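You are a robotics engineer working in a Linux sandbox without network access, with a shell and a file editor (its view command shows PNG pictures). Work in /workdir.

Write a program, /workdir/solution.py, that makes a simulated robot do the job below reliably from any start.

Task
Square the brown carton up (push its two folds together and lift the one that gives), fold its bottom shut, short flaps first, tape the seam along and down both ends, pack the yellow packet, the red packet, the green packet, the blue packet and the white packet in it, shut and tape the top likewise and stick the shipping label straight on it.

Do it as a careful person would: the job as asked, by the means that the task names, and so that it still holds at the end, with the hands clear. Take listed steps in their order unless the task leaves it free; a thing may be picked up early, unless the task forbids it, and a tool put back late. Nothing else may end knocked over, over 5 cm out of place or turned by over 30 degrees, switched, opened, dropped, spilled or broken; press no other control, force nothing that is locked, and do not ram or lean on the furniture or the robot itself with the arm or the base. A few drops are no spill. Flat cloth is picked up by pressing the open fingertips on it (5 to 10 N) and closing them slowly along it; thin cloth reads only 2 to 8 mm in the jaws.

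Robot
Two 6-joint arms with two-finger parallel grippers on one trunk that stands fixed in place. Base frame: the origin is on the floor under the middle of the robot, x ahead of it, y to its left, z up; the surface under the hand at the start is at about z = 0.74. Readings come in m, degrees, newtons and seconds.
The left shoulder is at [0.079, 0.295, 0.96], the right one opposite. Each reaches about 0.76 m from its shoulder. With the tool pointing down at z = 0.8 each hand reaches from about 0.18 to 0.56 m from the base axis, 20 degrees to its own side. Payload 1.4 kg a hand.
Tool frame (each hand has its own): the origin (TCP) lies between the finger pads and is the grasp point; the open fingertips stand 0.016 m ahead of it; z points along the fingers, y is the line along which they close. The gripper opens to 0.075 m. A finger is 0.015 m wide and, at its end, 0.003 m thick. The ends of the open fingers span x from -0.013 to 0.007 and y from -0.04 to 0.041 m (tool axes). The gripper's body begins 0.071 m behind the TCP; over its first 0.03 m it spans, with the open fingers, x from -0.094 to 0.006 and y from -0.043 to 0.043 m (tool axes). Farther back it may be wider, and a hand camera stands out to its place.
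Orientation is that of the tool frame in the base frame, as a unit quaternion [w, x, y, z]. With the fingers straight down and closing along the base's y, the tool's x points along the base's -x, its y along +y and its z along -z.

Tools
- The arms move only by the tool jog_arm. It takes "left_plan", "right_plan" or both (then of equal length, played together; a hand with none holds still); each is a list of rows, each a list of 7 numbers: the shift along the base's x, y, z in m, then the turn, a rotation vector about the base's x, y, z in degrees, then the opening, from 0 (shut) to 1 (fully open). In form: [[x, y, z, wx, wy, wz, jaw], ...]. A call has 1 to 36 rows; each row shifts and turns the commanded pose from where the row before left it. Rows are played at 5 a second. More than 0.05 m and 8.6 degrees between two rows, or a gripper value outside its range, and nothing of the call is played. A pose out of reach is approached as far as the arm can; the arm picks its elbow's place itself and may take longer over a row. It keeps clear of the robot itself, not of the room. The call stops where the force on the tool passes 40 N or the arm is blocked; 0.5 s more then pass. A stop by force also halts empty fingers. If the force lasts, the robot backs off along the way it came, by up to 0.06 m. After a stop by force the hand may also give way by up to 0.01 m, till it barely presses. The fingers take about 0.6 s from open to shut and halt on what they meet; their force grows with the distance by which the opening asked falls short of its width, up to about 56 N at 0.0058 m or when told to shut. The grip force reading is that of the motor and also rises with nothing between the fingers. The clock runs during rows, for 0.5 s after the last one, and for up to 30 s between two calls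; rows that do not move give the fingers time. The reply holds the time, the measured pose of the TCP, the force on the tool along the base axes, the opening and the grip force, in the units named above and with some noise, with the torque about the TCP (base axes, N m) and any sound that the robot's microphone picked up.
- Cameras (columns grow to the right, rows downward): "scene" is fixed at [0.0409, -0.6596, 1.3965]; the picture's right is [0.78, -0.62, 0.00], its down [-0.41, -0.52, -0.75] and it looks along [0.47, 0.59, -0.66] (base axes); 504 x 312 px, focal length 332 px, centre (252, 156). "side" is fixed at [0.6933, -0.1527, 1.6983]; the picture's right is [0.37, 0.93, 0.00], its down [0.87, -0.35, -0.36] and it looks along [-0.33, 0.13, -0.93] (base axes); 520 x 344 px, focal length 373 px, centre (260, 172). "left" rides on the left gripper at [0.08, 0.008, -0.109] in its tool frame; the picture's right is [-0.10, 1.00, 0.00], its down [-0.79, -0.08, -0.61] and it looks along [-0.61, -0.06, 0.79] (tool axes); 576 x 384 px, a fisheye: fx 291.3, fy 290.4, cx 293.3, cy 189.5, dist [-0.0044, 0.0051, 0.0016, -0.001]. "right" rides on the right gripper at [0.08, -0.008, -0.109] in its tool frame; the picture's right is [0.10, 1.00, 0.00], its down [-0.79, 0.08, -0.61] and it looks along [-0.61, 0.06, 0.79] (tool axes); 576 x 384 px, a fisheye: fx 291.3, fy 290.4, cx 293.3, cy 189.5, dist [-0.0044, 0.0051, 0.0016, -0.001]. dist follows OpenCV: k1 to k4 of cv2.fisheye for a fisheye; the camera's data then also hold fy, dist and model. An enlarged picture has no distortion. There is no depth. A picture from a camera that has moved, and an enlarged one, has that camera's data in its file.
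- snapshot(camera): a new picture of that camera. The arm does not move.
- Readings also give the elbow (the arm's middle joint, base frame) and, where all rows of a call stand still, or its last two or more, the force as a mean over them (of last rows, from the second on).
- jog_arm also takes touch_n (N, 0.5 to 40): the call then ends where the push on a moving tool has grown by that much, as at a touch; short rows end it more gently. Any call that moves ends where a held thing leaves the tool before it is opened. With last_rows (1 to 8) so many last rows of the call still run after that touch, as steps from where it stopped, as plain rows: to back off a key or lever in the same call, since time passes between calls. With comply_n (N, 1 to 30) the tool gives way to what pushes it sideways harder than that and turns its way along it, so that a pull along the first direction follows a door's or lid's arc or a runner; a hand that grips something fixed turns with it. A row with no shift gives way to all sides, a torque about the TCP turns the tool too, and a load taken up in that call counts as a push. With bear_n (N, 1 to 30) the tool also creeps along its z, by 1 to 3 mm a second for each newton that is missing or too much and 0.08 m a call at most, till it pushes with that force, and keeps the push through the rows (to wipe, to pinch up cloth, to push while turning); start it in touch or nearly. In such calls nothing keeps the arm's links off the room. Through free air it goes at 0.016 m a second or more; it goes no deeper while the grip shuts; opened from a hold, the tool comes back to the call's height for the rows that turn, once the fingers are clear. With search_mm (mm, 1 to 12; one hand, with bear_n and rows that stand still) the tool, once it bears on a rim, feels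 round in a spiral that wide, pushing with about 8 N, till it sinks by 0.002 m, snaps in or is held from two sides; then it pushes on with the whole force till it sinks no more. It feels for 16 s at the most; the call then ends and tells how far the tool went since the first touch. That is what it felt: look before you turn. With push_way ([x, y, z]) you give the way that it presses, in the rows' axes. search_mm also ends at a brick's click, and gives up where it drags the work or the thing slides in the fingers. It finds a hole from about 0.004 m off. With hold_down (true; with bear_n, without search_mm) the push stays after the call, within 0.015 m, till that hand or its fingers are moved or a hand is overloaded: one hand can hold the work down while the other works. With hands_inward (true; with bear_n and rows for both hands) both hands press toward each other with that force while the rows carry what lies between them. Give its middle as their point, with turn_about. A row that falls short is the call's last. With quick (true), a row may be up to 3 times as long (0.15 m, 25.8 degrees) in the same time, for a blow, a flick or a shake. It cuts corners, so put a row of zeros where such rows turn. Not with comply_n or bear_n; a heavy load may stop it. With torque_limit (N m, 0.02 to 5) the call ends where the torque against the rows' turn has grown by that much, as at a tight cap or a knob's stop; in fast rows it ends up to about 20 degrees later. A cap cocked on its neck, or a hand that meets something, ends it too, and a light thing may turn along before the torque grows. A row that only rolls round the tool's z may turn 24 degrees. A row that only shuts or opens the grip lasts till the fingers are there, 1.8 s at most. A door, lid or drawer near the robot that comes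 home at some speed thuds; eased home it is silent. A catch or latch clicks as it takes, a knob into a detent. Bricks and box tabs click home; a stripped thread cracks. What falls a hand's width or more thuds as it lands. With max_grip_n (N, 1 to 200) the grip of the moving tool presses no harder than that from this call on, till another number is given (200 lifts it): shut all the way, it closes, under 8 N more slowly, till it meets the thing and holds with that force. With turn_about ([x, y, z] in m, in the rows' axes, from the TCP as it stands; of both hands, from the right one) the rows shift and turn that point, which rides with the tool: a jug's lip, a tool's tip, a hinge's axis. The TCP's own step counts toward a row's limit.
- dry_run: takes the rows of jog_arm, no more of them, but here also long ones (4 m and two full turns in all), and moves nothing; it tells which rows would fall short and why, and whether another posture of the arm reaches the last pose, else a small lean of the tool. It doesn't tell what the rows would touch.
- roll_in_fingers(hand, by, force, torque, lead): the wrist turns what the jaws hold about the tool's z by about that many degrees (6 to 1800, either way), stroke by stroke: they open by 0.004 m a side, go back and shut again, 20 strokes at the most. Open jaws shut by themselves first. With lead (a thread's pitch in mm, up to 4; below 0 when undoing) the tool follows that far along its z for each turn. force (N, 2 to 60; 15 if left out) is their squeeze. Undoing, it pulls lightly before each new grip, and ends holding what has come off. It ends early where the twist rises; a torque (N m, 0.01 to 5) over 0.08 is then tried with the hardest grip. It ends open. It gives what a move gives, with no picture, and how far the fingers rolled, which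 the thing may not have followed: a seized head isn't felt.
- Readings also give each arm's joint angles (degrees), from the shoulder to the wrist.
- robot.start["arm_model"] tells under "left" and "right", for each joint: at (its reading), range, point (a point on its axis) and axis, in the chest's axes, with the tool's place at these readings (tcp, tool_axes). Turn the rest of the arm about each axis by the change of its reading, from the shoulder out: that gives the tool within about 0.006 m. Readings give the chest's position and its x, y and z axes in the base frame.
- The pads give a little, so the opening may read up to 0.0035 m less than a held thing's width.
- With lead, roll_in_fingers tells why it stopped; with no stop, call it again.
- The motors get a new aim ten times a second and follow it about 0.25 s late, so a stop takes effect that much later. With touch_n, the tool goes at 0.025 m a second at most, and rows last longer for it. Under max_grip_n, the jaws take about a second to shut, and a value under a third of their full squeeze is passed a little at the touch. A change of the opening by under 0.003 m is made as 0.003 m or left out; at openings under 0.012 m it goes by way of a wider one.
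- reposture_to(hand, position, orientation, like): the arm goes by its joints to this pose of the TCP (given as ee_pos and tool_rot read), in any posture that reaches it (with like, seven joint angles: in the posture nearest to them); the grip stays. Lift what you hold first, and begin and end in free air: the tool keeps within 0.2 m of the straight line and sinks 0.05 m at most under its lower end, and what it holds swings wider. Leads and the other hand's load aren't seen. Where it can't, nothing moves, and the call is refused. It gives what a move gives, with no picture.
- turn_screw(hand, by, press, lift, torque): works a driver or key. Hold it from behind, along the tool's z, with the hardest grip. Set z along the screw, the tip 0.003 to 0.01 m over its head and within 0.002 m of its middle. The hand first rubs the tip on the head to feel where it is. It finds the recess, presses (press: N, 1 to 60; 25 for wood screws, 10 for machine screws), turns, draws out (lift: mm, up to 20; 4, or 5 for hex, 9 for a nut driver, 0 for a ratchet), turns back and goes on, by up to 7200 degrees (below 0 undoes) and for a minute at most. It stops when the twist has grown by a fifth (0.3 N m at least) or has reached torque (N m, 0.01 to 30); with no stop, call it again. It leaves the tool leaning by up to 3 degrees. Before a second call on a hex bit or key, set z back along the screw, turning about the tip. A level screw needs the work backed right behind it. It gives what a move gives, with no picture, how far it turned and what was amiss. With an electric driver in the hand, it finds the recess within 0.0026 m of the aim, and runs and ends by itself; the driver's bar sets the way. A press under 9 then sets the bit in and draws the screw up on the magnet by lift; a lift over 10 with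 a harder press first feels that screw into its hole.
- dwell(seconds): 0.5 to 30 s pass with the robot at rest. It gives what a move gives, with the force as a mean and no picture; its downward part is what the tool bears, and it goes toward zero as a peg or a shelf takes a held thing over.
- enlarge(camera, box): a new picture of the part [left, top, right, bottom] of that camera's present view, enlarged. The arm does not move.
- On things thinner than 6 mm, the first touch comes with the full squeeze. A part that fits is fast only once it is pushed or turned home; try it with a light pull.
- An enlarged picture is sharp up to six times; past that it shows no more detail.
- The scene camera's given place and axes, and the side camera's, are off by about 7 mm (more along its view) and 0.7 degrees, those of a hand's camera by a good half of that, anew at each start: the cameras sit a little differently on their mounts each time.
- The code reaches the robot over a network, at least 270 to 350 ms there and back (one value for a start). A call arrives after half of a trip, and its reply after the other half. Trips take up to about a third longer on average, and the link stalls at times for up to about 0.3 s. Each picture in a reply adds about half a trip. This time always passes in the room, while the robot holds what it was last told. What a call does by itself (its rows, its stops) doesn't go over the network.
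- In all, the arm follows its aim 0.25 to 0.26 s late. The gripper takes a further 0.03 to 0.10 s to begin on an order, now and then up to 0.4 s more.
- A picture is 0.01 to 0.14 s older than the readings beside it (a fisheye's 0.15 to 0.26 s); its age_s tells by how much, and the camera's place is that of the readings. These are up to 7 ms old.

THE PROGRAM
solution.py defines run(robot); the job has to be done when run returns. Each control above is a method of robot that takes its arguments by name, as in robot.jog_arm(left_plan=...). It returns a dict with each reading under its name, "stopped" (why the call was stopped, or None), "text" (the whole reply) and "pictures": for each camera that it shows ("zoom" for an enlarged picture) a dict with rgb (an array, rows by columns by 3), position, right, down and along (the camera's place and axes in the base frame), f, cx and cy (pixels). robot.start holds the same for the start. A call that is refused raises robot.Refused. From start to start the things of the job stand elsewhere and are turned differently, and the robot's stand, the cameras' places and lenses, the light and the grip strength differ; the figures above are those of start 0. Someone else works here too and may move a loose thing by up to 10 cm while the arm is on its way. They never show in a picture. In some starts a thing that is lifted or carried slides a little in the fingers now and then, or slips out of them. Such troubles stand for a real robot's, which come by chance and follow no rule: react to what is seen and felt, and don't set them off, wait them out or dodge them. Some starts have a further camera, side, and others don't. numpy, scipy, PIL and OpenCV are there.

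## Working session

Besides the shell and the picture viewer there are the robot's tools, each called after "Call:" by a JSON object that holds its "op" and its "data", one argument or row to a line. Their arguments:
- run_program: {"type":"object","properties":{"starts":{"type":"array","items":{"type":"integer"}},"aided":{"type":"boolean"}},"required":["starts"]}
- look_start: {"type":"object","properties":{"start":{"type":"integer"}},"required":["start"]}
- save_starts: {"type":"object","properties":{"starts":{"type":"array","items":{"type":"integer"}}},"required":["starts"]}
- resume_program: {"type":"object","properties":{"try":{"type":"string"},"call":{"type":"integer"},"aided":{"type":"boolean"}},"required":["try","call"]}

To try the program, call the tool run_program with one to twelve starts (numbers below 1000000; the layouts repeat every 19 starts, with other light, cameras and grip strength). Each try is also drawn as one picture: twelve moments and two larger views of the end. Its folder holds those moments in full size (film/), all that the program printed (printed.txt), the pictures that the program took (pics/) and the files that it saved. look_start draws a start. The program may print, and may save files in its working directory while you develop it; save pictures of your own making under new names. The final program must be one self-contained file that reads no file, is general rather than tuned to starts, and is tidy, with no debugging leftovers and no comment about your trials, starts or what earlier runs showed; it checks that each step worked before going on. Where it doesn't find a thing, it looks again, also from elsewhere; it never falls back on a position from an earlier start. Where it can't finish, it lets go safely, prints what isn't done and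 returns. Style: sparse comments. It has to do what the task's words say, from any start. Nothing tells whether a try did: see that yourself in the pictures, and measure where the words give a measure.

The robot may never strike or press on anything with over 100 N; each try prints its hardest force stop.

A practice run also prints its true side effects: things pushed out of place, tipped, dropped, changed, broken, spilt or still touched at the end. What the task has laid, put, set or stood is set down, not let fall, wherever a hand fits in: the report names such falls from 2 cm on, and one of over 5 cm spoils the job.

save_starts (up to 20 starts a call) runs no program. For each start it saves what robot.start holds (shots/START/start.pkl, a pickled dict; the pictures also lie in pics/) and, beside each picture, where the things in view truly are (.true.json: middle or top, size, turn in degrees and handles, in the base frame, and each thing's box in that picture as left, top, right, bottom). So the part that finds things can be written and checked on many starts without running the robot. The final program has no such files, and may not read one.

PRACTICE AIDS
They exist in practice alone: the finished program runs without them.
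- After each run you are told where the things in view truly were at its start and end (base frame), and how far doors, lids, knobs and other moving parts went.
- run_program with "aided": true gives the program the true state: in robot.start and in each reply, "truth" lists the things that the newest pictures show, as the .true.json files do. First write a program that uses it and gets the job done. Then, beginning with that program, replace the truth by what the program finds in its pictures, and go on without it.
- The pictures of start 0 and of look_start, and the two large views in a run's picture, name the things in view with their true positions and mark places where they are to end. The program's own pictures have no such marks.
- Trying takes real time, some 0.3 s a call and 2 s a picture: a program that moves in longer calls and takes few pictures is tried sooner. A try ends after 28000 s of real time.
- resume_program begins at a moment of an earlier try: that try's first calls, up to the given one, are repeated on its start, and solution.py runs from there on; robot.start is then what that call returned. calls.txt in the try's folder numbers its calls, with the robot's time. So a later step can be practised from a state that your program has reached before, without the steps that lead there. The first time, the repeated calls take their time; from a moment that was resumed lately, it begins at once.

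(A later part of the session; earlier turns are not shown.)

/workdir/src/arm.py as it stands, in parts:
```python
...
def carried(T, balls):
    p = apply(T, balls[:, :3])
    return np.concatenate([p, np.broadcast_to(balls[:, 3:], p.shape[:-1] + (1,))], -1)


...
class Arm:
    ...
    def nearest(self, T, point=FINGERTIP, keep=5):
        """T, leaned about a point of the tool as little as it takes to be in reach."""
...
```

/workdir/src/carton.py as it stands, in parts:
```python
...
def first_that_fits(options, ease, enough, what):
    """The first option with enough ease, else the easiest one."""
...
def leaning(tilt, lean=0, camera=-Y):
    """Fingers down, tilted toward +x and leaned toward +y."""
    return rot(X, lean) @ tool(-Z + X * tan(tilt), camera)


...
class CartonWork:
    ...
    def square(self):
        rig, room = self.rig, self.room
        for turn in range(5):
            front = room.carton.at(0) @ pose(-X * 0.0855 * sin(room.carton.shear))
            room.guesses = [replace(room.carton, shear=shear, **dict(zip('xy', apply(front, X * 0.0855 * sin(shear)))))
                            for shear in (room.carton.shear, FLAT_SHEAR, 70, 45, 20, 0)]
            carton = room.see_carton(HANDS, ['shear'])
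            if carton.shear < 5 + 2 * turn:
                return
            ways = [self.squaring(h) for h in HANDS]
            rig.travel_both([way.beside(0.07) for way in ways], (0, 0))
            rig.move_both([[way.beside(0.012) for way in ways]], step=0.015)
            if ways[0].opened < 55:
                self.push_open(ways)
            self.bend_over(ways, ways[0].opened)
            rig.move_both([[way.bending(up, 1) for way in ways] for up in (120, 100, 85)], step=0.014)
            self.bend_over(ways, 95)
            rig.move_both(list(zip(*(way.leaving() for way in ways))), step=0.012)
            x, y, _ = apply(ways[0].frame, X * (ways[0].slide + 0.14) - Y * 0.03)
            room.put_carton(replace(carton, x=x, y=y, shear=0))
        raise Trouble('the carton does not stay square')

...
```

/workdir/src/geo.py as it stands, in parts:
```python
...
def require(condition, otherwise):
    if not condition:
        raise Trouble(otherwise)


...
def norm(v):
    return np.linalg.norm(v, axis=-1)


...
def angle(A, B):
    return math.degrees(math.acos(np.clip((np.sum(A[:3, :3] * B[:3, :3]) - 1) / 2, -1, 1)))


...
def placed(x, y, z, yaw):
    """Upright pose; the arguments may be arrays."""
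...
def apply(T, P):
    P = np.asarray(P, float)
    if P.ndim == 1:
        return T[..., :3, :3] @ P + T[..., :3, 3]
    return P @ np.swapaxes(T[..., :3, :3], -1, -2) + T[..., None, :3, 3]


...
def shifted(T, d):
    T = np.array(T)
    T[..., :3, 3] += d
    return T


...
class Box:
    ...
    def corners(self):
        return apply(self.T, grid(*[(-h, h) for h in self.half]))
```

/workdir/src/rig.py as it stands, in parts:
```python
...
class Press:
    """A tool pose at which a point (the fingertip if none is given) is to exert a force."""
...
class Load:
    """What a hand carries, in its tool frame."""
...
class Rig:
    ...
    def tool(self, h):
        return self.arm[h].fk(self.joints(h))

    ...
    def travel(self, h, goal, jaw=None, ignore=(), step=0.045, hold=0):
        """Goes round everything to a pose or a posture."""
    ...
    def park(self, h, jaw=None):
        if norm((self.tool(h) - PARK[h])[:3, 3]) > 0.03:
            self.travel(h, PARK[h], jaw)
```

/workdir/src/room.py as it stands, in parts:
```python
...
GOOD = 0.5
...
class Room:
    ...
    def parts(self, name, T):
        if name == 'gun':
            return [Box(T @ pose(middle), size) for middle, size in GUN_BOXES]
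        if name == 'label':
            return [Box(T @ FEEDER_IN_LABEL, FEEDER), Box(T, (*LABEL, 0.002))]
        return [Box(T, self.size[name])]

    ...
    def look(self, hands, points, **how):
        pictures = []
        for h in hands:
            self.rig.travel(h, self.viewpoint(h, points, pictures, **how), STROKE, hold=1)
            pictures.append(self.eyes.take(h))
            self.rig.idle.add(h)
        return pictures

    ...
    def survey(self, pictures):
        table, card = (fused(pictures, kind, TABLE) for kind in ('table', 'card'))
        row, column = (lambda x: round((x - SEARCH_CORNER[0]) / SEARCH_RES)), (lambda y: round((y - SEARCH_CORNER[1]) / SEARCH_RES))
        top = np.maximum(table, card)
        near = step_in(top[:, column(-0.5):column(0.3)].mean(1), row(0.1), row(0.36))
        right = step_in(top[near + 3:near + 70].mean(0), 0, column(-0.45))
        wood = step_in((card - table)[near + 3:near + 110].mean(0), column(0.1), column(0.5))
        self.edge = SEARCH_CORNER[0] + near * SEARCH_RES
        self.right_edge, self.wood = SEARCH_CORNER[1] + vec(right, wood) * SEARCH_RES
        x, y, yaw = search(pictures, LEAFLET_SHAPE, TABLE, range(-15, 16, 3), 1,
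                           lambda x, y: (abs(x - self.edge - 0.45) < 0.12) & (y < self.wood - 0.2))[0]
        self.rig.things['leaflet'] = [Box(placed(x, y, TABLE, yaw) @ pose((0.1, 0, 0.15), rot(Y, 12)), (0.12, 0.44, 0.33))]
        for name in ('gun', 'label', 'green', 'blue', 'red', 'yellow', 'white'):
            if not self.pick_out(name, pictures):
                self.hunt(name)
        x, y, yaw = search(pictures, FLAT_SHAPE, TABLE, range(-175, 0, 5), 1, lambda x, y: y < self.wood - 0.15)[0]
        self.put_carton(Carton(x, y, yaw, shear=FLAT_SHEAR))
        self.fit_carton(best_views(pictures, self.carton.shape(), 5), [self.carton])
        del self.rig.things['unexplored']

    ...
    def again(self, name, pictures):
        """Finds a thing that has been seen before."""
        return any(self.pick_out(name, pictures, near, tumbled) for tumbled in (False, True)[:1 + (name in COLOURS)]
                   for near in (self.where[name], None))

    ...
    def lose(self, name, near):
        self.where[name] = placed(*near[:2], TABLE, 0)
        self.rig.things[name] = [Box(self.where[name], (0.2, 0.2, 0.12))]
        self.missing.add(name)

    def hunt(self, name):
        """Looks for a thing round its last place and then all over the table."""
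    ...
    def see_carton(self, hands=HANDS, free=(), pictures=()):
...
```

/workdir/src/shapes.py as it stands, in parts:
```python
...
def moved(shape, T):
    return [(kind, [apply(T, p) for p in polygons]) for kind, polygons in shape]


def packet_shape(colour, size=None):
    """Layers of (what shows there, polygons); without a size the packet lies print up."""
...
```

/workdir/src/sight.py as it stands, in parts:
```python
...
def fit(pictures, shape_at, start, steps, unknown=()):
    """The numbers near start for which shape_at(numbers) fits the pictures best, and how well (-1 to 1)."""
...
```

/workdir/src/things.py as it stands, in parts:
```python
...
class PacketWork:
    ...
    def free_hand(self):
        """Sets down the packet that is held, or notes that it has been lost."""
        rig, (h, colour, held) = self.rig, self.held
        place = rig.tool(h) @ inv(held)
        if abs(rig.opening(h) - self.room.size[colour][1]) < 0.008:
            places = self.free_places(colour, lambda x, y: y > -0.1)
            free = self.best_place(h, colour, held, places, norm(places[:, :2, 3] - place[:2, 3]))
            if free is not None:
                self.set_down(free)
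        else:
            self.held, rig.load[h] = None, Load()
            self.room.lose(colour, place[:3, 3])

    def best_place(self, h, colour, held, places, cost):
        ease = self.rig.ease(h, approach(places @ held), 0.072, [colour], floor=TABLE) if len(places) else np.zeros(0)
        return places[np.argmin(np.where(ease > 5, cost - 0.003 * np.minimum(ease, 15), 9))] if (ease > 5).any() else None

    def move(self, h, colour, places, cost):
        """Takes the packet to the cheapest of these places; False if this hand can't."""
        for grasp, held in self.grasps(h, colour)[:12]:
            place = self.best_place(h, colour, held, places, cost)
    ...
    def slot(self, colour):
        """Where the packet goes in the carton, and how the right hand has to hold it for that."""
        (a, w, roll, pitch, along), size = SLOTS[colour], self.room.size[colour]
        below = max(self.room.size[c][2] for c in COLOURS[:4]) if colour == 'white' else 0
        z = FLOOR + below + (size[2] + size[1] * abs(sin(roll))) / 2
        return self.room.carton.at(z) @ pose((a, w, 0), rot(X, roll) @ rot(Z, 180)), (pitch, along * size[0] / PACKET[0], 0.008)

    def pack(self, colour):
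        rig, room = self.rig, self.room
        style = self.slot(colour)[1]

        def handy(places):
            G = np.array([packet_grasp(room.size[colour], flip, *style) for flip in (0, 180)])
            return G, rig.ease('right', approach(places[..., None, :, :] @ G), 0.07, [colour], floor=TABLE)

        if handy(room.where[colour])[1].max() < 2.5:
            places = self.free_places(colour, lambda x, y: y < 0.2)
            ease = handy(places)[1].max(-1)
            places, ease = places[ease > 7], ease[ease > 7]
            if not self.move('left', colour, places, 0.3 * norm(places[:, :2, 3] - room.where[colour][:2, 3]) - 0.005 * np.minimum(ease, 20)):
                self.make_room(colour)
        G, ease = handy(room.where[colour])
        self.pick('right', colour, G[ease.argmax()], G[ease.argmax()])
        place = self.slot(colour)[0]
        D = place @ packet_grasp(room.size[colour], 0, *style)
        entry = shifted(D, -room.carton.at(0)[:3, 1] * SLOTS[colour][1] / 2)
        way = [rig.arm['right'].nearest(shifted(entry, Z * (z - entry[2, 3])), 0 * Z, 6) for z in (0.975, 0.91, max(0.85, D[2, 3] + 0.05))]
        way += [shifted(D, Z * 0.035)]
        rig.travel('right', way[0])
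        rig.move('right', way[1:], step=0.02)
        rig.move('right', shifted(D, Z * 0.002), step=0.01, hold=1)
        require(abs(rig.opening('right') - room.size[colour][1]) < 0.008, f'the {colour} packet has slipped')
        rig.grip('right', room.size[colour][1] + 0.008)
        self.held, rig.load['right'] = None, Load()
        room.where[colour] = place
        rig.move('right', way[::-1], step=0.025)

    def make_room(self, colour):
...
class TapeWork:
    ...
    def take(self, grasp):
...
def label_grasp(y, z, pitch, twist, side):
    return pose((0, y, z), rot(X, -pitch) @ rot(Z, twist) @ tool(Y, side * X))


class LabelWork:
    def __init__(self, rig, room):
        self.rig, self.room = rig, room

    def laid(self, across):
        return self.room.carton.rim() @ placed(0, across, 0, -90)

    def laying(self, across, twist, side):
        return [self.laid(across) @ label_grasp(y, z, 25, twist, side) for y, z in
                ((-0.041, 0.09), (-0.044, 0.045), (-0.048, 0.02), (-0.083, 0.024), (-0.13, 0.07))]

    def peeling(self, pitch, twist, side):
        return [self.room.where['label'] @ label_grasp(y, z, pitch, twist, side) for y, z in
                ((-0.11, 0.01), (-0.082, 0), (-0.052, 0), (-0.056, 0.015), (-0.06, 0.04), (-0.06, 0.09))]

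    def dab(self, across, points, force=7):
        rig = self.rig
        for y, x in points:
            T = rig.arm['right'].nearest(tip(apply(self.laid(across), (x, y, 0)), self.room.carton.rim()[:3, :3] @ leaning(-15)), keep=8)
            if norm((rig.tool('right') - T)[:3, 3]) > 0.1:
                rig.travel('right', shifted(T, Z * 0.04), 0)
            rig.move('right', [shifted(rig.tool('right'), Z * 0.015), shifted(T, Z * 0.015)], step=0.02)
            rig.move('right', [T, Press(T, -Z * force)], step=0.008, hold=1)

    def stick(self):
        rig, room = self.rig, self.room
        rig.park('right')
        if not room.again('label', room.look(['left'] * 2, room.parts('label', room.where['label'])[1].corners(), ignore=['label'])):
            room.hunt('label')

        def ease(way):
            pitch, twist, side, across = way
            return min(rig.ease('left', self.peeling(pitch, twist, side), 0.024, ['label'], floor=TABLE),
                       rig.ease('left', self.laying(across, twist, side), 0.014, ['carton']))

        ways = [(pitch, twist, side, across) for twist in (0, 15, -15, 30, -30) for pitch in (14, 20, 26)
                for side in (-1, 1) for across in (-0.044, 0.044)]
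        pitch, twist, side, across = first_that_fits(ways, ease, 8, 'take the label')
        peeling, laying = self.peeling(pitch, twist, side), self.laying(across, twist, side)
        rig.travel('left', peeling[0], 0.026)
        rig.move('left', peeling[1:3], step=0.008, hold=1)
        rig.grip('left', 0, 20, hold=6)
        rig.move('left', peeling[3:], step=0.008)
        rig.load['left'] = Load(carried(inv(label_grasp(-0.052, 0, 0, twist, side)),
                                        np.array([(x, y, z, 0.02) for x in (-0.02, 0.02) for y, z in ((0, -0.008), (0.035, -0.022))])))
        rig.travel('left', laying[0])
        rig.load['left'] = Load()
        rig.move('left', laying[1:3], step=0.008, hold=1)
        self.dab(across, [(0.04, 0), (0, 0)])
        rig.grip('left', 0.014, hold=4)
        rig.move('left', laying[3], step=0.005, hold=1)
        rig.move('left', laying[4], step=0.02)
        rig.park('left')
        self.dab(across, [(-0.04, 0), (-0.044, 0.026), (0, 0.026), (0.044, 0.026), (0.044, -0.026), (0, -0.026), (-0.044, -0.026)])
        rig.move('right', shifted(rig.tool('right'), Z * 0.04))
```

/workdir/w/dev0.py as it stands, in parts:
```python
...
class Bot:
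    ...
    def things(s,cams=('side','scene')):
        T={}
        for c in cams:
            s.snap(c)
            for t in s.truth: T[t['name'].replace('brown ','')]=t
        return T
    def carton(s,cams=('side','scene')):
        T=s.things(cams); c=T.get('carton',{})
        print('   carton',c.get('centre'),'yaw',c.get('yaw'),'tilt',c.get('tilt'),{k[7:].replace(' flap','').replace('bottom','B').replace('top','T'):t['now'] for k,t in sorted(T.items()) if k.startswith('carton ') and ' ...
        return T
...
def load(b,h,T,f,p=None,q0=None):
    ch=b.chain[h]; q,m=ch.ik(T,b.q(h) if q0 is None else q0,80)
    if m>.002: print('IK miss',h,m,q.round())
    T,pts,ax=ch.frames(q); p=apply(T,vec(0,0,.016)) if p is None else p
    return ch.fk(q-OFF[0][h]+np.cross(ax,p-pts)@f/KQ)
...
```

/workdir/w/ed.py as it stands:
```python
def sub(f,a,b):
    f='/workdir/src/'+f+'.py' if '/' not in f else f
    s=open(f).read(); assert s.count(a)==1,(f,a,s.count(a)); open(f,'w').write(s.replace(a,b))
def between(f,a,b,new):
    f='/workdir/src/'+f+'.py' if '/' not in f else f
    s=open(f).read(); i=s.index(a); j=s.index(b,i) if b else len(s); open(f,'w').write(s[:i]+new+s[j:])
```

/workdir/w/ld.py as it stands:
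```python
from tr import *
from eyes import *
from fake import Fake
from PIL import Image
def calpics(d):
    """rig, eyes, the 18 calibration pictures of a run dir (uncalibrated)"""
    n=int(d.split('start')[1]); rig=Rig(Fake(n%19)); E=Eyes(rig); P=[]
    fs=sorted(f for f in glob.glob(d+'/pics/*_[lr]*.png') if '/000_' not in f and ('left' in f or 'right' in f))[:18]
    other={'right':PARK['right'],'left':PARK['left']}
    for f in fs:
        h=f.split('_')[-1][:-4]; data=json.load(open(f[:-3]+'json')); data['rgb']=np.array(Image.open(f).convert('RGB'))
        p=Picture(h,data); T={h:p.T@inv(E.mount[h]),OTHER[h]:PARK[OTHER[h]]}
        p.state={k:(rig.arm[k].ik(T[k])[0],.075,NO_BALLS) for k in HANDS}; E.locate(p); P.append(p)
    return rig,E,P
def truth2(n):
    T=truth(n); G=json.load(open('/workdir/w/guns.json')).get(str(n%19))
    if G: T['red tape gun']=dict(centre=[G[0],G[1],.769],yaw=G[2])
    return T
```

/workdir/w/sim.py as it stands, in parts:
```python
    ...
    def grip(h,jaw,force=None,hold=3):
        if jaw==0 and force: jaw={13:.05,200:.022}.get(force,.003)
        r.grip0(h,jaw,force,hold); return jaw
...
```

View /workdir/m.png

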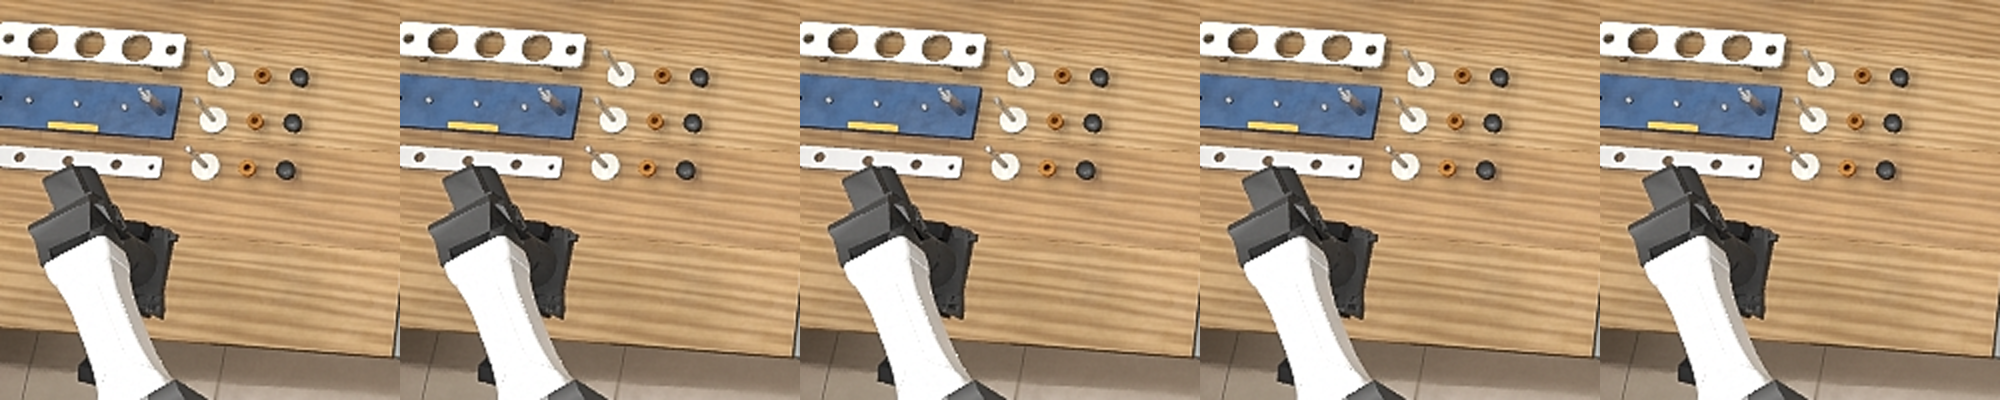

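```bash
cd /workdir; cat src/shapes.py; sed -n '/^class Window/,$p' src/sight.py; sed -n '/def calibrate/,$p' src/eyes.py
```

```text
from eyes import *

# ---------------------------------------------------------------- shapes

COLOURS = ('yellow', 'red', 'green', 'blue', 'white')
PACKET = vec(0.095, 0.05, 0.034)
HALF_LONG, HALF_SHORT, HALF_HIGH, SHUT, FLAP = 0.1238, 0.088, 0.0505, 0.053, 0.085
FLAT_SHEAR = 87
LABEL, FEEDER = vec(0.076, 0.114), vec(0.12, 0.118, 0.075)
ROLL, ROLLER = vec(0.035, 0.009, 0), vec(0.139, -0.05, 0)
GUN_BOXES = (((0.035, 0.009, 0), (0.106, 0.106, 0.058)), ((-0.087, -0.017, -0.003), (0.134, 0.024, 0.052)),
             ((0.118, -0.036, 0), (0.07, 0.055, 0.058)))


def rectangle(x0, x1, y0, y1, z):
    return np.array([(x0, y0, z), (x1, y0, z), (x1, y1, z), (x0, y1, z)])


def circle(middle, radius, n=16):
    return np.array([middle + radius * level(360 * k / n) for k in range(n)])


def traced(corners, n):
    """A polygon with n points to each edge, so that it bends with the fisheye."""
    s = (np.arange(n) / n)[:, None]
    return (corners[:, None] * (1 - s) + np.roll(corners, -1, 0)[:, None] * s).reshape(-1, 3)


def prism(top, height, n=3):
    low = top - Z * height
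    sides = [np.array([top[k - 1], top[k], low[k], low[k - 1]]) for k in range(len(top))]
    return [traced(p, n) for p in [top] + sides]


def block(size, middle=np.zeros(3), n=3):
    x, y, z = np.asarray(size) / 2
    return prism(rectangle(-x, x, -y, y, z) + middle, 2 * z, n)


def moved(shape, T):
    return [(kind, [apply(T, p) for p in polygons]) for kind, polygons in shape]


def packet_shape(colour, size=None):
    """Layers of (what shows there, polygons); without a size the packet lies print up."""
    body = block(PACKET if size is None else size)
    layers = [(colour + ' top', body[:1])] + ([] if colour == 'white' else [(colour + ' side', body)])
    if size is None:
        stripe = traced(rectangle(-0.0475, 0.0475, -0.025, -0.014, 0.017), 3)
        layers += [('red' if colour in ('yellow', 'white') else 'white', [stripe]),
                   ('disc', [circle(vec(-0.03, 0.006, 0.017), 0.013)])]
    return layers


@dataclass(frozen=True)
class Carton:
    """Lying, its upper end faces the robot. The angles are those of the upper end's flaps."""
    x: float
    y: float
    yaw: float
    shear: float = 0
    standing: bool = False
    floored: bool = False
    near: float = 0
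    far: float = 0
    ends: float = 0

    @property
    def deep(self):
        return SHUT if self.floored else HALF_HIGH + FLAP

    def at(self, z):
        return placed(self.x, self.y, z, self.yaw)

    def rim(self):
        return self.at(TABLE + self.deep + SHUT)

    def frame(self):
        if self.standing:
            return self.at(TABLE + self.deep)
        return self.at(TABLE + 0.004 + (HALF_SHORT - 0.004) * cos(self.shear)) @ pose(R=rot(X, 90))

    def plates(self):
        less = 0.0046 * abs(sin(self.shear))
        end, side = (HALF_LONG - less) * X, (HALF_SHORT - less) * vec(sin(self.shear), cos(self.shear), 0)
        corners = [-end - side, end - side, end + side, side - end]
        plates = []
        for k, upper in enumerate((self.near, self.ends, self.far, self.ends)):
            a, b = corners[k], corners[(k + 1) % 4]
            along = unit(b - a)
            inward = vec(-along[1], along[0], 0)
            plates.append(np.array([a, b, b, a]) + np.outer((1, 1, -1, -1), Z * HALF_HIGH))
            for up, bent in ((1, upper), (-1, 90 * self.floored)):
                foot = np.array([a + along * 0.004, b - along * 0.004]) + Z * up * HALF_HIGH
                plates.append(np.vstack([foot, foot[::-1] + FLAP * (Z * up * cos(bent) + inward * sin(bent))]))
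        return apply(self.frame(), np.vstack(plates)).reshape(-1, 4, 3)

    def shape(self):
        return moved(FLAT_SHAPE, self.at(TABLE)) if self.shear > 80 else [('card', [traced(p, 6) for p in self.plates()])]

    def boxes(self):
        return [Box(pose(p.mean(0), tool(p[3] - p[0], p[1] - p[0])), (norm(p[1] - p[0]), 0.004, norm(p[3] - p[0])))
                for p in self.plates()]


FLAT_SHAPE = [('card', prism(rectangle(-0.2025, 0.2025, -0.134, 0.134, 0.012), 0.012, 8))]
GUN_SHAPE = [('handle', [circle(ROLL + Z * 0.027, 0.037)] + block((0.13, 0.02, 0.034), vec(-0.089, -0.017, 0))),
             ('roll', prism(circle(ROLL + Z * 0.024, 0.053), 0.048, 1))]
HUB_SHAPE = [('handle', [circle(ROLL + Z * 0.027, 0.037, 40)])]
LABEL_SHAPE = [('paper', [traced(rectangle(-0.038, 0.038, -0.057, 0.057, 0), 4)]),
               ('feeder', [traced(rectangle(-0.056, 0.056, -0.022, 0.079, 0), 4)])]
LEAFLET_SHAPE = [('white', [rectangle(0, 0.035, -0.2, 0.2, 0)])]
class Window:
    """The part of a picture round a shape; polygons that are given as unknown speak neither for nor against it."""

    def __init__(self, picture, shape, reach, unknown):
        points = np.vstack([p for _, polygons in shape for p in polygons])
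        uv, border = picture.project(points), 12 + 300 * reach / norm(points - picture.T[:3, 3]).min()
        self.picture = picture
        self.lo = np.clip(uv.min(0) - border, 0, (picture.w - 1, picture.h - 1)).astype(int)
        hi = np.clip(uv.max(0) + border, self.lo + 1, (picture.w, picture.h)).astype(int)
        part = np.s_[self.lo[1]:hi[1], self.lo[0]:hi[0]]
        self.known = np.float32(~picture.hidden[part])
        if unknown:
            self.known *= 1 - paint(np.zeros_like(self.known), picture, unknown, self.lo)
        self.maps = [evidence(picture, kind)[part] * self.known for kind, _ in shape]

    def masks(self, shape):
        return [paint(np.zeros_like(self.known), self.picture, polygons, self.lo) for _, polygons in shape]

    def score(self, shape):
        return sum(np.vdot(mask, m) for mask, m in zip(self.masks(shape), self.maps))

    def tally(self, shape):
        """For each layer: evidence and pixels along the inside of its outline, and along the outside."""
        out = []
        for mask, m in zip(self.masks(shape), self.maps):
            outside = cv2.dilate(mask, np.ones((13, 13))) - cv2.dilate(mask, np.ones((3, 3)))
            inside = cv2.erode(mask, np.ones((3, 3))) - cv2.erode(mask, np.ones((13, 13)))
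            out.append([np.vdot(zone, values) for zone in (inside, outside) for values in (m, self.known)])
        return np.array(out)


def fit(pictures, shape_at, start, steps, unknown=()):
    """The numbers near start for which shape_at(numbers) fits the pictures best, and how well (-1 to 1)."""
    start, steps = np.array(start, float), np.array(steps, float)
    windows = [Window(p, shape_at(start), 3 * steps[0], unknown) for p in pictures]
    x = np.zeros(len(start))

    def cost(x):
        shape = shape_at(start + x * steps)
        return 3 * x @ x - sum(w.score(shape) for w in windows)

    for size in (1, -0.3):
        simplex = x + size * np.vstack([0 * x, np.eye(len(x))])
        x = minimize(cost, x, method='Nelder-Mead',
                     options=dict(initial_simplex=simplex, xatol=0.03, fatol=1e9, maxfev=50 * len(x))).x
    tally = sum(w.tally(shape_at(start + x * steps)) for w in windows)
    inside, outside = tally[:, 0] / (tally[:, 1] + 30), tally[:, 2] / (tally[:, 3] + 30)
    return start + x * steps, float(np.mean(inside - outside) / 2)


SEARCH_CORNER, SEARCH_SHAPE, SEARCH_RES = vec(0.06, -0.82, 0), (220, 332), 0.004


def fused(pictures, kind, z):
    """The evidence of all pictures, laid on the level at height z."""
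    total, count = np.zeros(SEARCH_SHAPE, np.float32), np.full(SEARCH_SHAPE, 0.3, np.float32)
    for p in pictures:
        flat, seen = p.from_above(evidence(p, kind), SEARCH_CORNER + Z * z, SEARCH_SHAPE, SEARCH_RES)
        cells = SEARCH_CORNER[:2] + np.moveaxis(np.indices(SEARCH_SHAPE), 0, -1) * SEARCH_RES
        weight = seen * np.clip(2 - 0.8 * norm(cells - p.T[:2, 3]) / max(p.T[2, 3] - z, 0.01), 0, 1)
        total += flat * weight
        count += weight
    return total / count


def search(pictures, shape, z, yaws, count, allowed):
    """The likeliest (x, y, yaw) of a shape whose origin is at height z, anywhere on the table."""
    half = int(max(norm(np.vstack(polygons)[:, :2]).max() for _, polygons in shape) / SEARCH_RES) + 5
    maps, scores = [fused(pictures, kind, z + polygons[0][:, 2].mean()) for kind, polygons in shape], []
    for yaw in yaws:
        scores.append(0)
        for (_, polygons), m in zip(moved(shape, placed(0, 0, 0, yaw)), maps):
            mask = np.zeros((2 * half + 1,) * 2, np.float32)
            for p in polygons:
                cv2.fillPoly(mask, [np.rint((p[:, 1::-1] / SEARCH_RES + half) * 16).astype(np.int32)], 1, shift=4)
            ring = cv2.dilate(mask, np.ones((7, 7))) - mask
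            scores[-1] += cv2.filter2D(m, -1, mask / mask.sum() - 0.5 * ring / ring.sum(), borderType=cv2.BORDER_CONSTANT)
    cells = SEARCH_CORNER[:2, None, None] + np.indices(SEARCH_SHAPE) * SEARCH_RES
    scores, found = np.where(allowed(*cells), scores, -9), []
    for _ in range(count):
        k, r, c = np.unravel_index(scores.argmax(), scores.shape)
        found.append(vec(*SEARCH_CORNER[:2] + vec(r, c) * SEARCH_RES, yaws[k]))
        scores[:, max(r - 10, 0):r + 10, max(c - 10, 0):c + 10] = -9
    return found


def best_views(pictures, shape, count):
    points = np.vstack([polygons[0] for _, polygons in shape])
    worth = [np.mean(p.shows(points) * (p.T[2, 3] - points[:, 2]) / norm(points - p.T[:3, 3]) ** 2) for p in pictures]
    return [pictures[k] for k in np.argsort(worth)[::-1][:count] if worth[k] > 0.2 * max(worth)]
    def calibrate(self, pictures):
        """Finds the joints' offsets, the cameras' mounts and the table's grey from views of the table."""
        drawn = dict(self.mount)
        x = self.adjust(pictures, drawn, np.zeros(30), tracks(pictures, TABLE + 0.022, 0.1, 0.003, 0.045))
        self.adjust(pictures, drawn, x, [t for top, doubt in KNOWN_TOPS for t in tracks(pictures, TABLE + top, doubt, 0.00125, 0.01)])
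        table = np.pad(grid(np.arange(0.3, 0.6, 0.01), np.arange(-0.55, 0.15, 0.01)), ((0, 0), (0, 1))) + Z * TABLE
        for h in HANDS:
            seen = np.vstack([p.sample(p.rgb, p.project(table))[p.shows(table)] for p in pictures if p.name == h]) + 4.0
            seen = seen[(seen.mean(1) > 70) & (seen.mean(1) < 205)]
            warmth = seen[:, 0] / seen[:, 2]
            self.grey[h] = np.median(seen[np.abs(warmth / np.percentile(warmth, 20) - 1) < 0.06], 0)
        for p in pictures:
            self.locate(p)

    def adjust(self, pictures, drawn, x, found):
        """Bundle adjustment over the offsets and the mounts (x, in units of their spread)."""
        arms = self.rig.arm
        view, point, bearing = map(np.array, zip(*[(k, n, b) for n, (_, _, seen) in enumerate(found) for k, b in seen]))
        start, doubt = np.array([t[0] for t in found]), np.array([t[1] for t in found])
        joints = [arms[p.name].true(p.state[p.name][0]) - arms[p.name].offset for p in pictures]

        def model(x):
            return {h: (v[:6], arms[h].cancelling(v[:6]) + v[6:9] + BASE_BIAS, drawn[h] @ pose(v[9:12], rotv(v[12:])))
                    for h, v in zip(HANDS, x.reshape(2, -1) * SPREADS)}

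        def cameras(x):
            M = model(x)
            return np.array([shifted(arms[p.name].fk(q + M[p.name][0]), M[p.name][1] - arms[p.name].shift) @ M[p.name][2]
                             for p, q in zip(pictures, joints)])

        points = start.copy()
        for turn in range(18):
            T = cameras(x)
            if turn % 6 == 0:
                moved = [cameras(x + 0.01 * e) for e in np.eye(len(x))]
                slope = np.stack([np.c_[(M - T)[:, :3, 3], logr(M[:, :3, :3] @ T[:, :3, :3].transpose(0, 2, 1))]
                                  for M in moved], -1) / 0.01
            d = points[point] - T[view, :3, 3]
            u, ray = unit(d), np.einsum('nij,nj->ni', T[view, :3, :3], bearing)
            miss, slack = (u - ray) * 300, max(1, 20 * 0.7 ** turn)
            weight = 0.7 / np.sqrt(1 + (norm(miss) / slack) ** 2)[:, None]
            Jp = (np.eye(3) - u[:, :, None] * u[:, None]) * (300 * weight / norm(d)[:, None])[..., None]
            Jr = np.cross(ray[:, None], -np.eye(3)) * 300 * weight[..., None]
            Jx, e = np.concatenate([-Jp, Jr], 2) @ slope[view], miss * weight
            held = 10 + Z * (1 / (doubt ** 2 + ((points - start)[:, 2] / slack) ** 2))[:, None]
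            V, W, g = held[:, None] * np.eye(3), np.zeros((len(points), 3, len(x))), (points - start) * held
            np.add.at(V, point, Jp.transpose(0, 2, 1) @ Jp)
            np.add.at(W, point, Jp.transpose(0, 2, 1) @ Jx)
            np.add.at(g, point, np.einsum('nij,ni->nj', Jp, e))
            V, J = np.linalg.inv(V), Jx.reshape(-1, len(x))
            VW = V @ W
            H = J.T @ J - W.reshape(-1, len(x)).T @ VW.reshape(-1, len(x)) + 9 * np.eye(len(x))
            dx = -np.linalg.solve(H, J.T @ e.ravel() - np.einsum('nik,ni->k', VW, g) + 9 * x)
            x = x + dx
            points -= np.einsum('nij,nj->ni', V, g) + VW @ dx
        for h, (offset, shift, self.mount[h]) in model(x).items():
            self.rig.correct(h, offset, shift)
        for p in pictures:
            self.locate(p)
        self.agreeing = np.bincount(view, norm(miss) < 2, len(pictures))
        self.dbg = view, point, norm(miss), points, start
        return x


def tracks(pictures, z, doubt, res, reach):
    """Patches at height z that show in several pictures, as (place, doubt of its height, [(picture, bearing)])."""
    corner, shape = vec(0.1, -0.72, z), (4 * int(0.18 / res), 4 * int(0.28 / res))
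    half, search = 11, round(reach / res)
    flats, usable = zip(*[p.from_above(p.rgb, corner, shape, res) for p in pictures])
    flats = [cv2.GaussianBlur(f, (0, 0), 0.8) for f in flats]
    usable = np.array([cv2.erode(m, np.ones((2 * half + 1,) * 2), borderValue=0) for m in usable])
    cells = corner + np.pad(grid(np.arange(0, shape[0], 4), np.arange(0, shape[1], 4)) * res, ((0, 0), (0, 1)))
    sharp = np.array([cv2.resize(np.float32((p.T[2, 3] - z) / norm(cells - p.T[:3, 3]) ** 2).reshape(shape[0] // 4, -1),
                                 shape[::-1]) for p in pictures]) * usable
    best, found = sharp.argmax(0), []
    for k, flat in enumerate(flats):
        strength = cv2.cornerMinEigenVal(flat[..., 2], 9) * ((best == k) & (sharp[k] > 1.5))
        peaks = np.argwhere((strength == cv2.dilate(strength, np.ones((11, 11)))) & (strength > 4e-5))
        for r, c in peaks[np.argsort(-strength[tuple(peaks.T)])][:60]:
            patch, place, seen = flat[r - half:r + half + 1, c - half:c + half + 1], corner + vec(r, c, 0) * res, []
            if min(r, c, shape[0] - 1 - r, shape[1] - 1 - c) < half + search:
                continue
            for j in np.flatnonzero(sharp[:, r, c] > 0.9):
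                n = half + search
                fit = cv2.matchTemplate(flats[j][r - n:r + n + 1, c - n:c + n + 1], patch, cv2.TM_CCOEFF_NORMED)
                a, b = np.unravel_index(fit.argmax(), fit.shape)
                if fit[a, b] > 0.8 and 0 < min(a, b) and max(a, b) < 2 * search and usable[j, r + a - search, c + b - search]:
                    fine = [(v[0] - v[2]) / (2 * (v[0] + v[2]) - 4 * v[1] - 1e-9) for v in (fit[a - 1:a + 2, b], fit[a, b - 1:b + 2])]
                    at = place + vec(a - search + fine[0], b - search + fine[1], 0) * res
                    seen.append((j, unit((at - pictures[j].T[:3, 3]) @ pictures[j].T[:3, :3])))
            if len(seen) >= max(3, 0.45 * np.sum(sharp[:, r, c] > 0.9)):
                found.append((place, doubt, seen))
    return found
```

```bash
cd /workdir/w
python3 - <<'E'
from ed import *
sub('room',"(y < self.wood - 0.2))[0]","(y < self.wood - 0.2) & (y > self.right_edge + 0.1))[0]")
sub('things','''        rig, room = self.rig, self.room
        style = self.slot(colour)[1]

''','''        rig, room = self.rig, self.room
        style = self.slot(colour)[1]
        if room.carton.covers(room.where[colour][:3, 3]):
            del rig.things[colour]
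            return

''')
sub('things','''        room.where[colour] = place
        rig.move('right', way[::-1], step=0.025)
''','''        room.lose(colour, place[:3, 3])
        rig.move('right', way[::-1], step=0.025, hold=1)
        shape = packet_shape(colour, room.size[colour])[:1]
        quality = fit([room.eyes.take('right')], lambda v: moved(shape, place @ placed(v[0], v[1], 0, v[2])), (0, 0, 0), (0.008, 0.008, 4))[1]
        print('inside',colour,quality)
        require(quality > 0.3, f'the {colour} packet is not seen in the carton')
        room.missing.discard(colour)
        del rig.things[colour]
''')
sub('shapes','''    def frame(self):''','''    def covers(self, point):
        return (np.abs(apply(inv(self.at(0)), point)[:2]) < (HALF_LONG, HALF_SHORT)).all()

    def frame(self):''')
between('things',"class LabelWork:",None,'''class LabelWork:
    def __init__(self, rig, room):
        self.rig, self.room = rig, room
        self.across = None

    def laid(self, across):
        return self.room.carton.rim() @ placed(0, across, 0, -90)

    def laying(self, across, twist, side):
        return [self.laid(across) @ label_grasp(y, z, 25, twist, side) for y, z in
                ((-0.041, 0.09), (-0.044, 0.045), (-0.048, 0.02), (-0.083, 0.024), (-0.13, 0.07))]

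    def peeling(self, pitch, twist, side):
        return [self.room.where['label'] @ label_grasp(y, z, pitch, twist, side) for y, z in
                ((-0.11, 0.01), (-0.082, 0), (-0.052, 0), (-0.056, 0.015), (-0.06, 0.04), (-0.06, 0.09))]

    def dab(self, place, points):
        rig = self.rig
        for x, y in points:
            T = rig.arm['right'].nearest(tip(apply(place, (x, y, 0)), self.room.carton.rim()[:3, :3] @ leaning(-15)), keep=8)
            if norm((rig.tool('right') - T)[:3, 3]) > 0.1:
                rig.travel('right', shifted(T, Z * 0.04), 0)
            rig.move('right', [shifted(rig.tool('right'), Z * 0.015), shifted(T, Z * 0.015)], 0, step=0.02)
            rig.move('right', [T, Press(T, -Z * 7)], step=0.008, hold=1)
        rig.move('right', shifted(rig.tool('right'), Z * 0.03))

    def lay(self):
        """The left hand peels the label off and holds it over the carton while the right tacks it down."""
        rig, room = self.rig, self.room
        rig.park('right')
        if not room.again('label', room.look(['left'] * 2, room.parts('label', room.where['label'])[1].corners(), ignore=['label'])):
            room.hunt('label')

        def ease(way):
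            pitch, twist, side, across = way
            return min(rig.ease('left', self.peeling(pitch, twist, side), 0.024, ['label'], floor=TABLE),
                       rig.ease('left', self.laying(across, twist, side), 0.014, ['carton']))

        ways = [(pitch, twist, side, across) for twist in (0, 15, -15, 30, -30) for pitch in (14, 20, 26)
                for side in (-1, 1) for across in (-0.044, 0.044)]
        pitch, twist, side, self.across = first_that_fits(ways, ease, 8, 'take the label')
        peeling, laying = self.peeling(pitch, twist, side), self.laying(self.across, twist, side)
        rig.travel('left', peeling[0], 0.026)
        rig.move('left', peeling[1:3], step=0.008, hold=1)
        rig.grip('left', 0, 20, hold=6)
        rig.move('left', peeling[3:], step=0.008)
        rig.load['left'] = Load(carried(inv(label_grasp(-0.052, 0, 0, twist, side)),
                                        np.array([(x, y, z, 0.02) for x in (-0.02, 0.02) for y, z in ((0, -0.008), (0.035, -0.022))])))
        rig.travel('left', laying[0])
        rig.load['left'] = Load()
        rig.move('left', laying[1:3], step=0.008, hold=1)
        self.dab(self.laid(self.across), [(0, 0.04), (0, 0)])
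        rig.grip('left', 0.014, hold=4)
        rig.move('left', laying[3], step=0.005, hold=1)
        rig.move('left', laying[4], step=0.02)

    def on_carton(self):
        """Where the label lies on the carton, or None."""
        self.room.see_carton()
        place = self.laid(self.across)
        v, quality = fit(self.room.views, lambda v: moved(LABEL_SHAPE[:1], place @ placed(v[0], v[1], 0, v[2])), (0, 0, 0), (0.01, 0.01, 5))
        print('label',v,quality)
        return place @ placed(v[0], v[1], 0, v[2]) if quality > GOOD else None

    def stick(self):
        place = None if self.across is None else self.on_carton()
        if place is None:
            self.lay()
            place = self.on_carton()
        require(place is not None, 'the label is not on the carton')
        self.rig.park('left')
        self.dab(place, [(0, -0.04), (0.026, -0.044), (0.026, 0), (0.026, 0.044), (-0.026, 0.044), (-0.026, 0), (-0.026, -0.044)])
        if angle(place, self.laid(0)) > 8:
            print(f'The label lies {angle(place, self.laid(0)):.0f} degrees askew.')
''')
E
grep -n "def see_carton" -A3 ../src/room.py | head; cat ../lg; cat sim.py | head -60
```

```text
208:    def see_carton(self, hands=HANDS, free=(), pictures=()):
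209-        guesses, self.views, reach = self.guesses or [self.carton], list(pictures), 0
210-        for _ in range(3):
211-            self.views += self.look(hands, guesses[0].plates()[[0, 1, 3, 4, 6, 7, 9, 10], 2:].reshape(-1, 3), ignore=['carton'])
#!/bin/bash
# lg RUNDIR [from-pattern] : log of a run
f=/workdir/runs/$1/log.txt; [ -f $f ] || f=$(ls -d /workdir/runs/$1*|head -1)/log.txt
if [ -z "$2" ]; then grep -E '^==|!!|STOPPED|>>|now|Error' $f | cut -c1-230; else awk "/$2/,0" $f | cut -c1-${4:-190} | head -${3:-70}; fi
"""kinematic rehearsal of the whole job: beliefs are truth"""
from ld import *
import job, room, carton, things, geo, rig as rigm
from job import *
def gunof(n):
    T=truth2(n)
    if 'red tape gun' in T: t=T['red tape gun']; return placed(*t['centre'],t['yaw'])
    c=T['brown carton']; p=apply(placed(*c['centre'],c['yaw']),vec(.29,0,0)); return placed(p[0]-.02,p[1]-.085,.769,4)
EDGE={4:.312,18:.316,3:.264,5:.264,10:.264}
def setup(n):
    f=Fake(n); J=Job(f); R=J.room; T=truth2(n); r=J.rig
    R.edge=EDGE.get(n,.16); R.put('gun',gunof(n)); R.right_edge=R.where['gun'][1,3]-.12; R.wood=T['shipping label']['centre'][1]+.13
    for c in COLOURS: t=T[c+' packet']; R.put(c,placed(*t['centre'],t['yaw']))
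    t=T['shipping label']; R.put('label',placed(*t['centre'],t['yaw']))
    t=T['brown carton']; p=apply(placed(*t['centre'],t['yaw']),X*.0855); R.put_carton(Carton(p[0],p[1],t['yaw'],shear=87))
    r.things['leaflet']=[Box(placed(max(R.edge+.44,T['white packet']['centre'][0]+.08),-.17,TABLE,0)@pose((0.1,0,0.15),rot(Y,12)),(0.12,0.44,0.33))]; del r.things['unexplored']
    R.again=R.pick_out=lambda *a:True; R.fit_carton=lambda p,g,*a:R.put_carton(g[0]) or True; J.tape.sight=lambda:None; R.on_top=lambda k,*a:1; R.tell_way_up=lambda:None; sk=J.tape.stroke; J.tape.stroke=lambda *a,**k:sk(*a,**k)+'rip rip snap'; J.carton.squeeze=lambda a:.03; R.eyes.take=lambda h:type('P',(),dict(T=r.tool(h)@R.eyes.mount[h]))
    r.grip0=r.grip
    def grip(h,jaw,force=None,hold=3):
        if jaw==0 and force: jaw={13:.05,200:.022}.get(force,.003)
        r.grip0(h,jaw,force,hold); return jaw
    r.grip=grip
    return f,J
def wrapfits():
    f0=carton.first_that_fits
    def f1(options,ease,enough,what):
        o=f0(options,ease,enough,what); e=ease(o)
        if e<enough: LOG.append('%s %.0f'%(what[:12],e))
        return o
    carton.first_that_fits=things.first_that_fits=f1
LOG=[]
_req=carton.require
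def _r(ok,msg):
    if not any(w in msg for w in ('not flat under','does not go down')): _req(ok,msg)
carton.require=things.require=_r
if __name__=='__main__':
  import traceback; wrapfits()
  for n in map(int,sys.argv[1:]):
    f,J=setup(n); LOG.clear(); t0=time.process_time(); ts=[]
    for o,name in((J.packets,'pick'),(J.carton,'slide')):
        def w(*a,g=getattr(o,name),name=name): LOG.append(a[0][0]+a[1][0].upper() if name=='pick' else 'slide(%.2f %.2f %.0f)'%(a[0].x,a[0].y,a[0].yaw)); return g(*a)
        setattr(o,name,w)
    for k,(what,step,*a) in enumerate(J.steps()[1:]):
        try: step(*a); ts.append(round(f.t)); LOG.append('|')
        except Trouble as e: print(n,'FAIL',what,':',e,[l.name+':%d'%l.lineno for l in traceback.extract_tb(e.__traceback__)[1:]]); break
    print(n,' '.join(LOG),'t',ts[-1:], 'cpu %.0f'%(time.process_time()-t0),flush=True)
```

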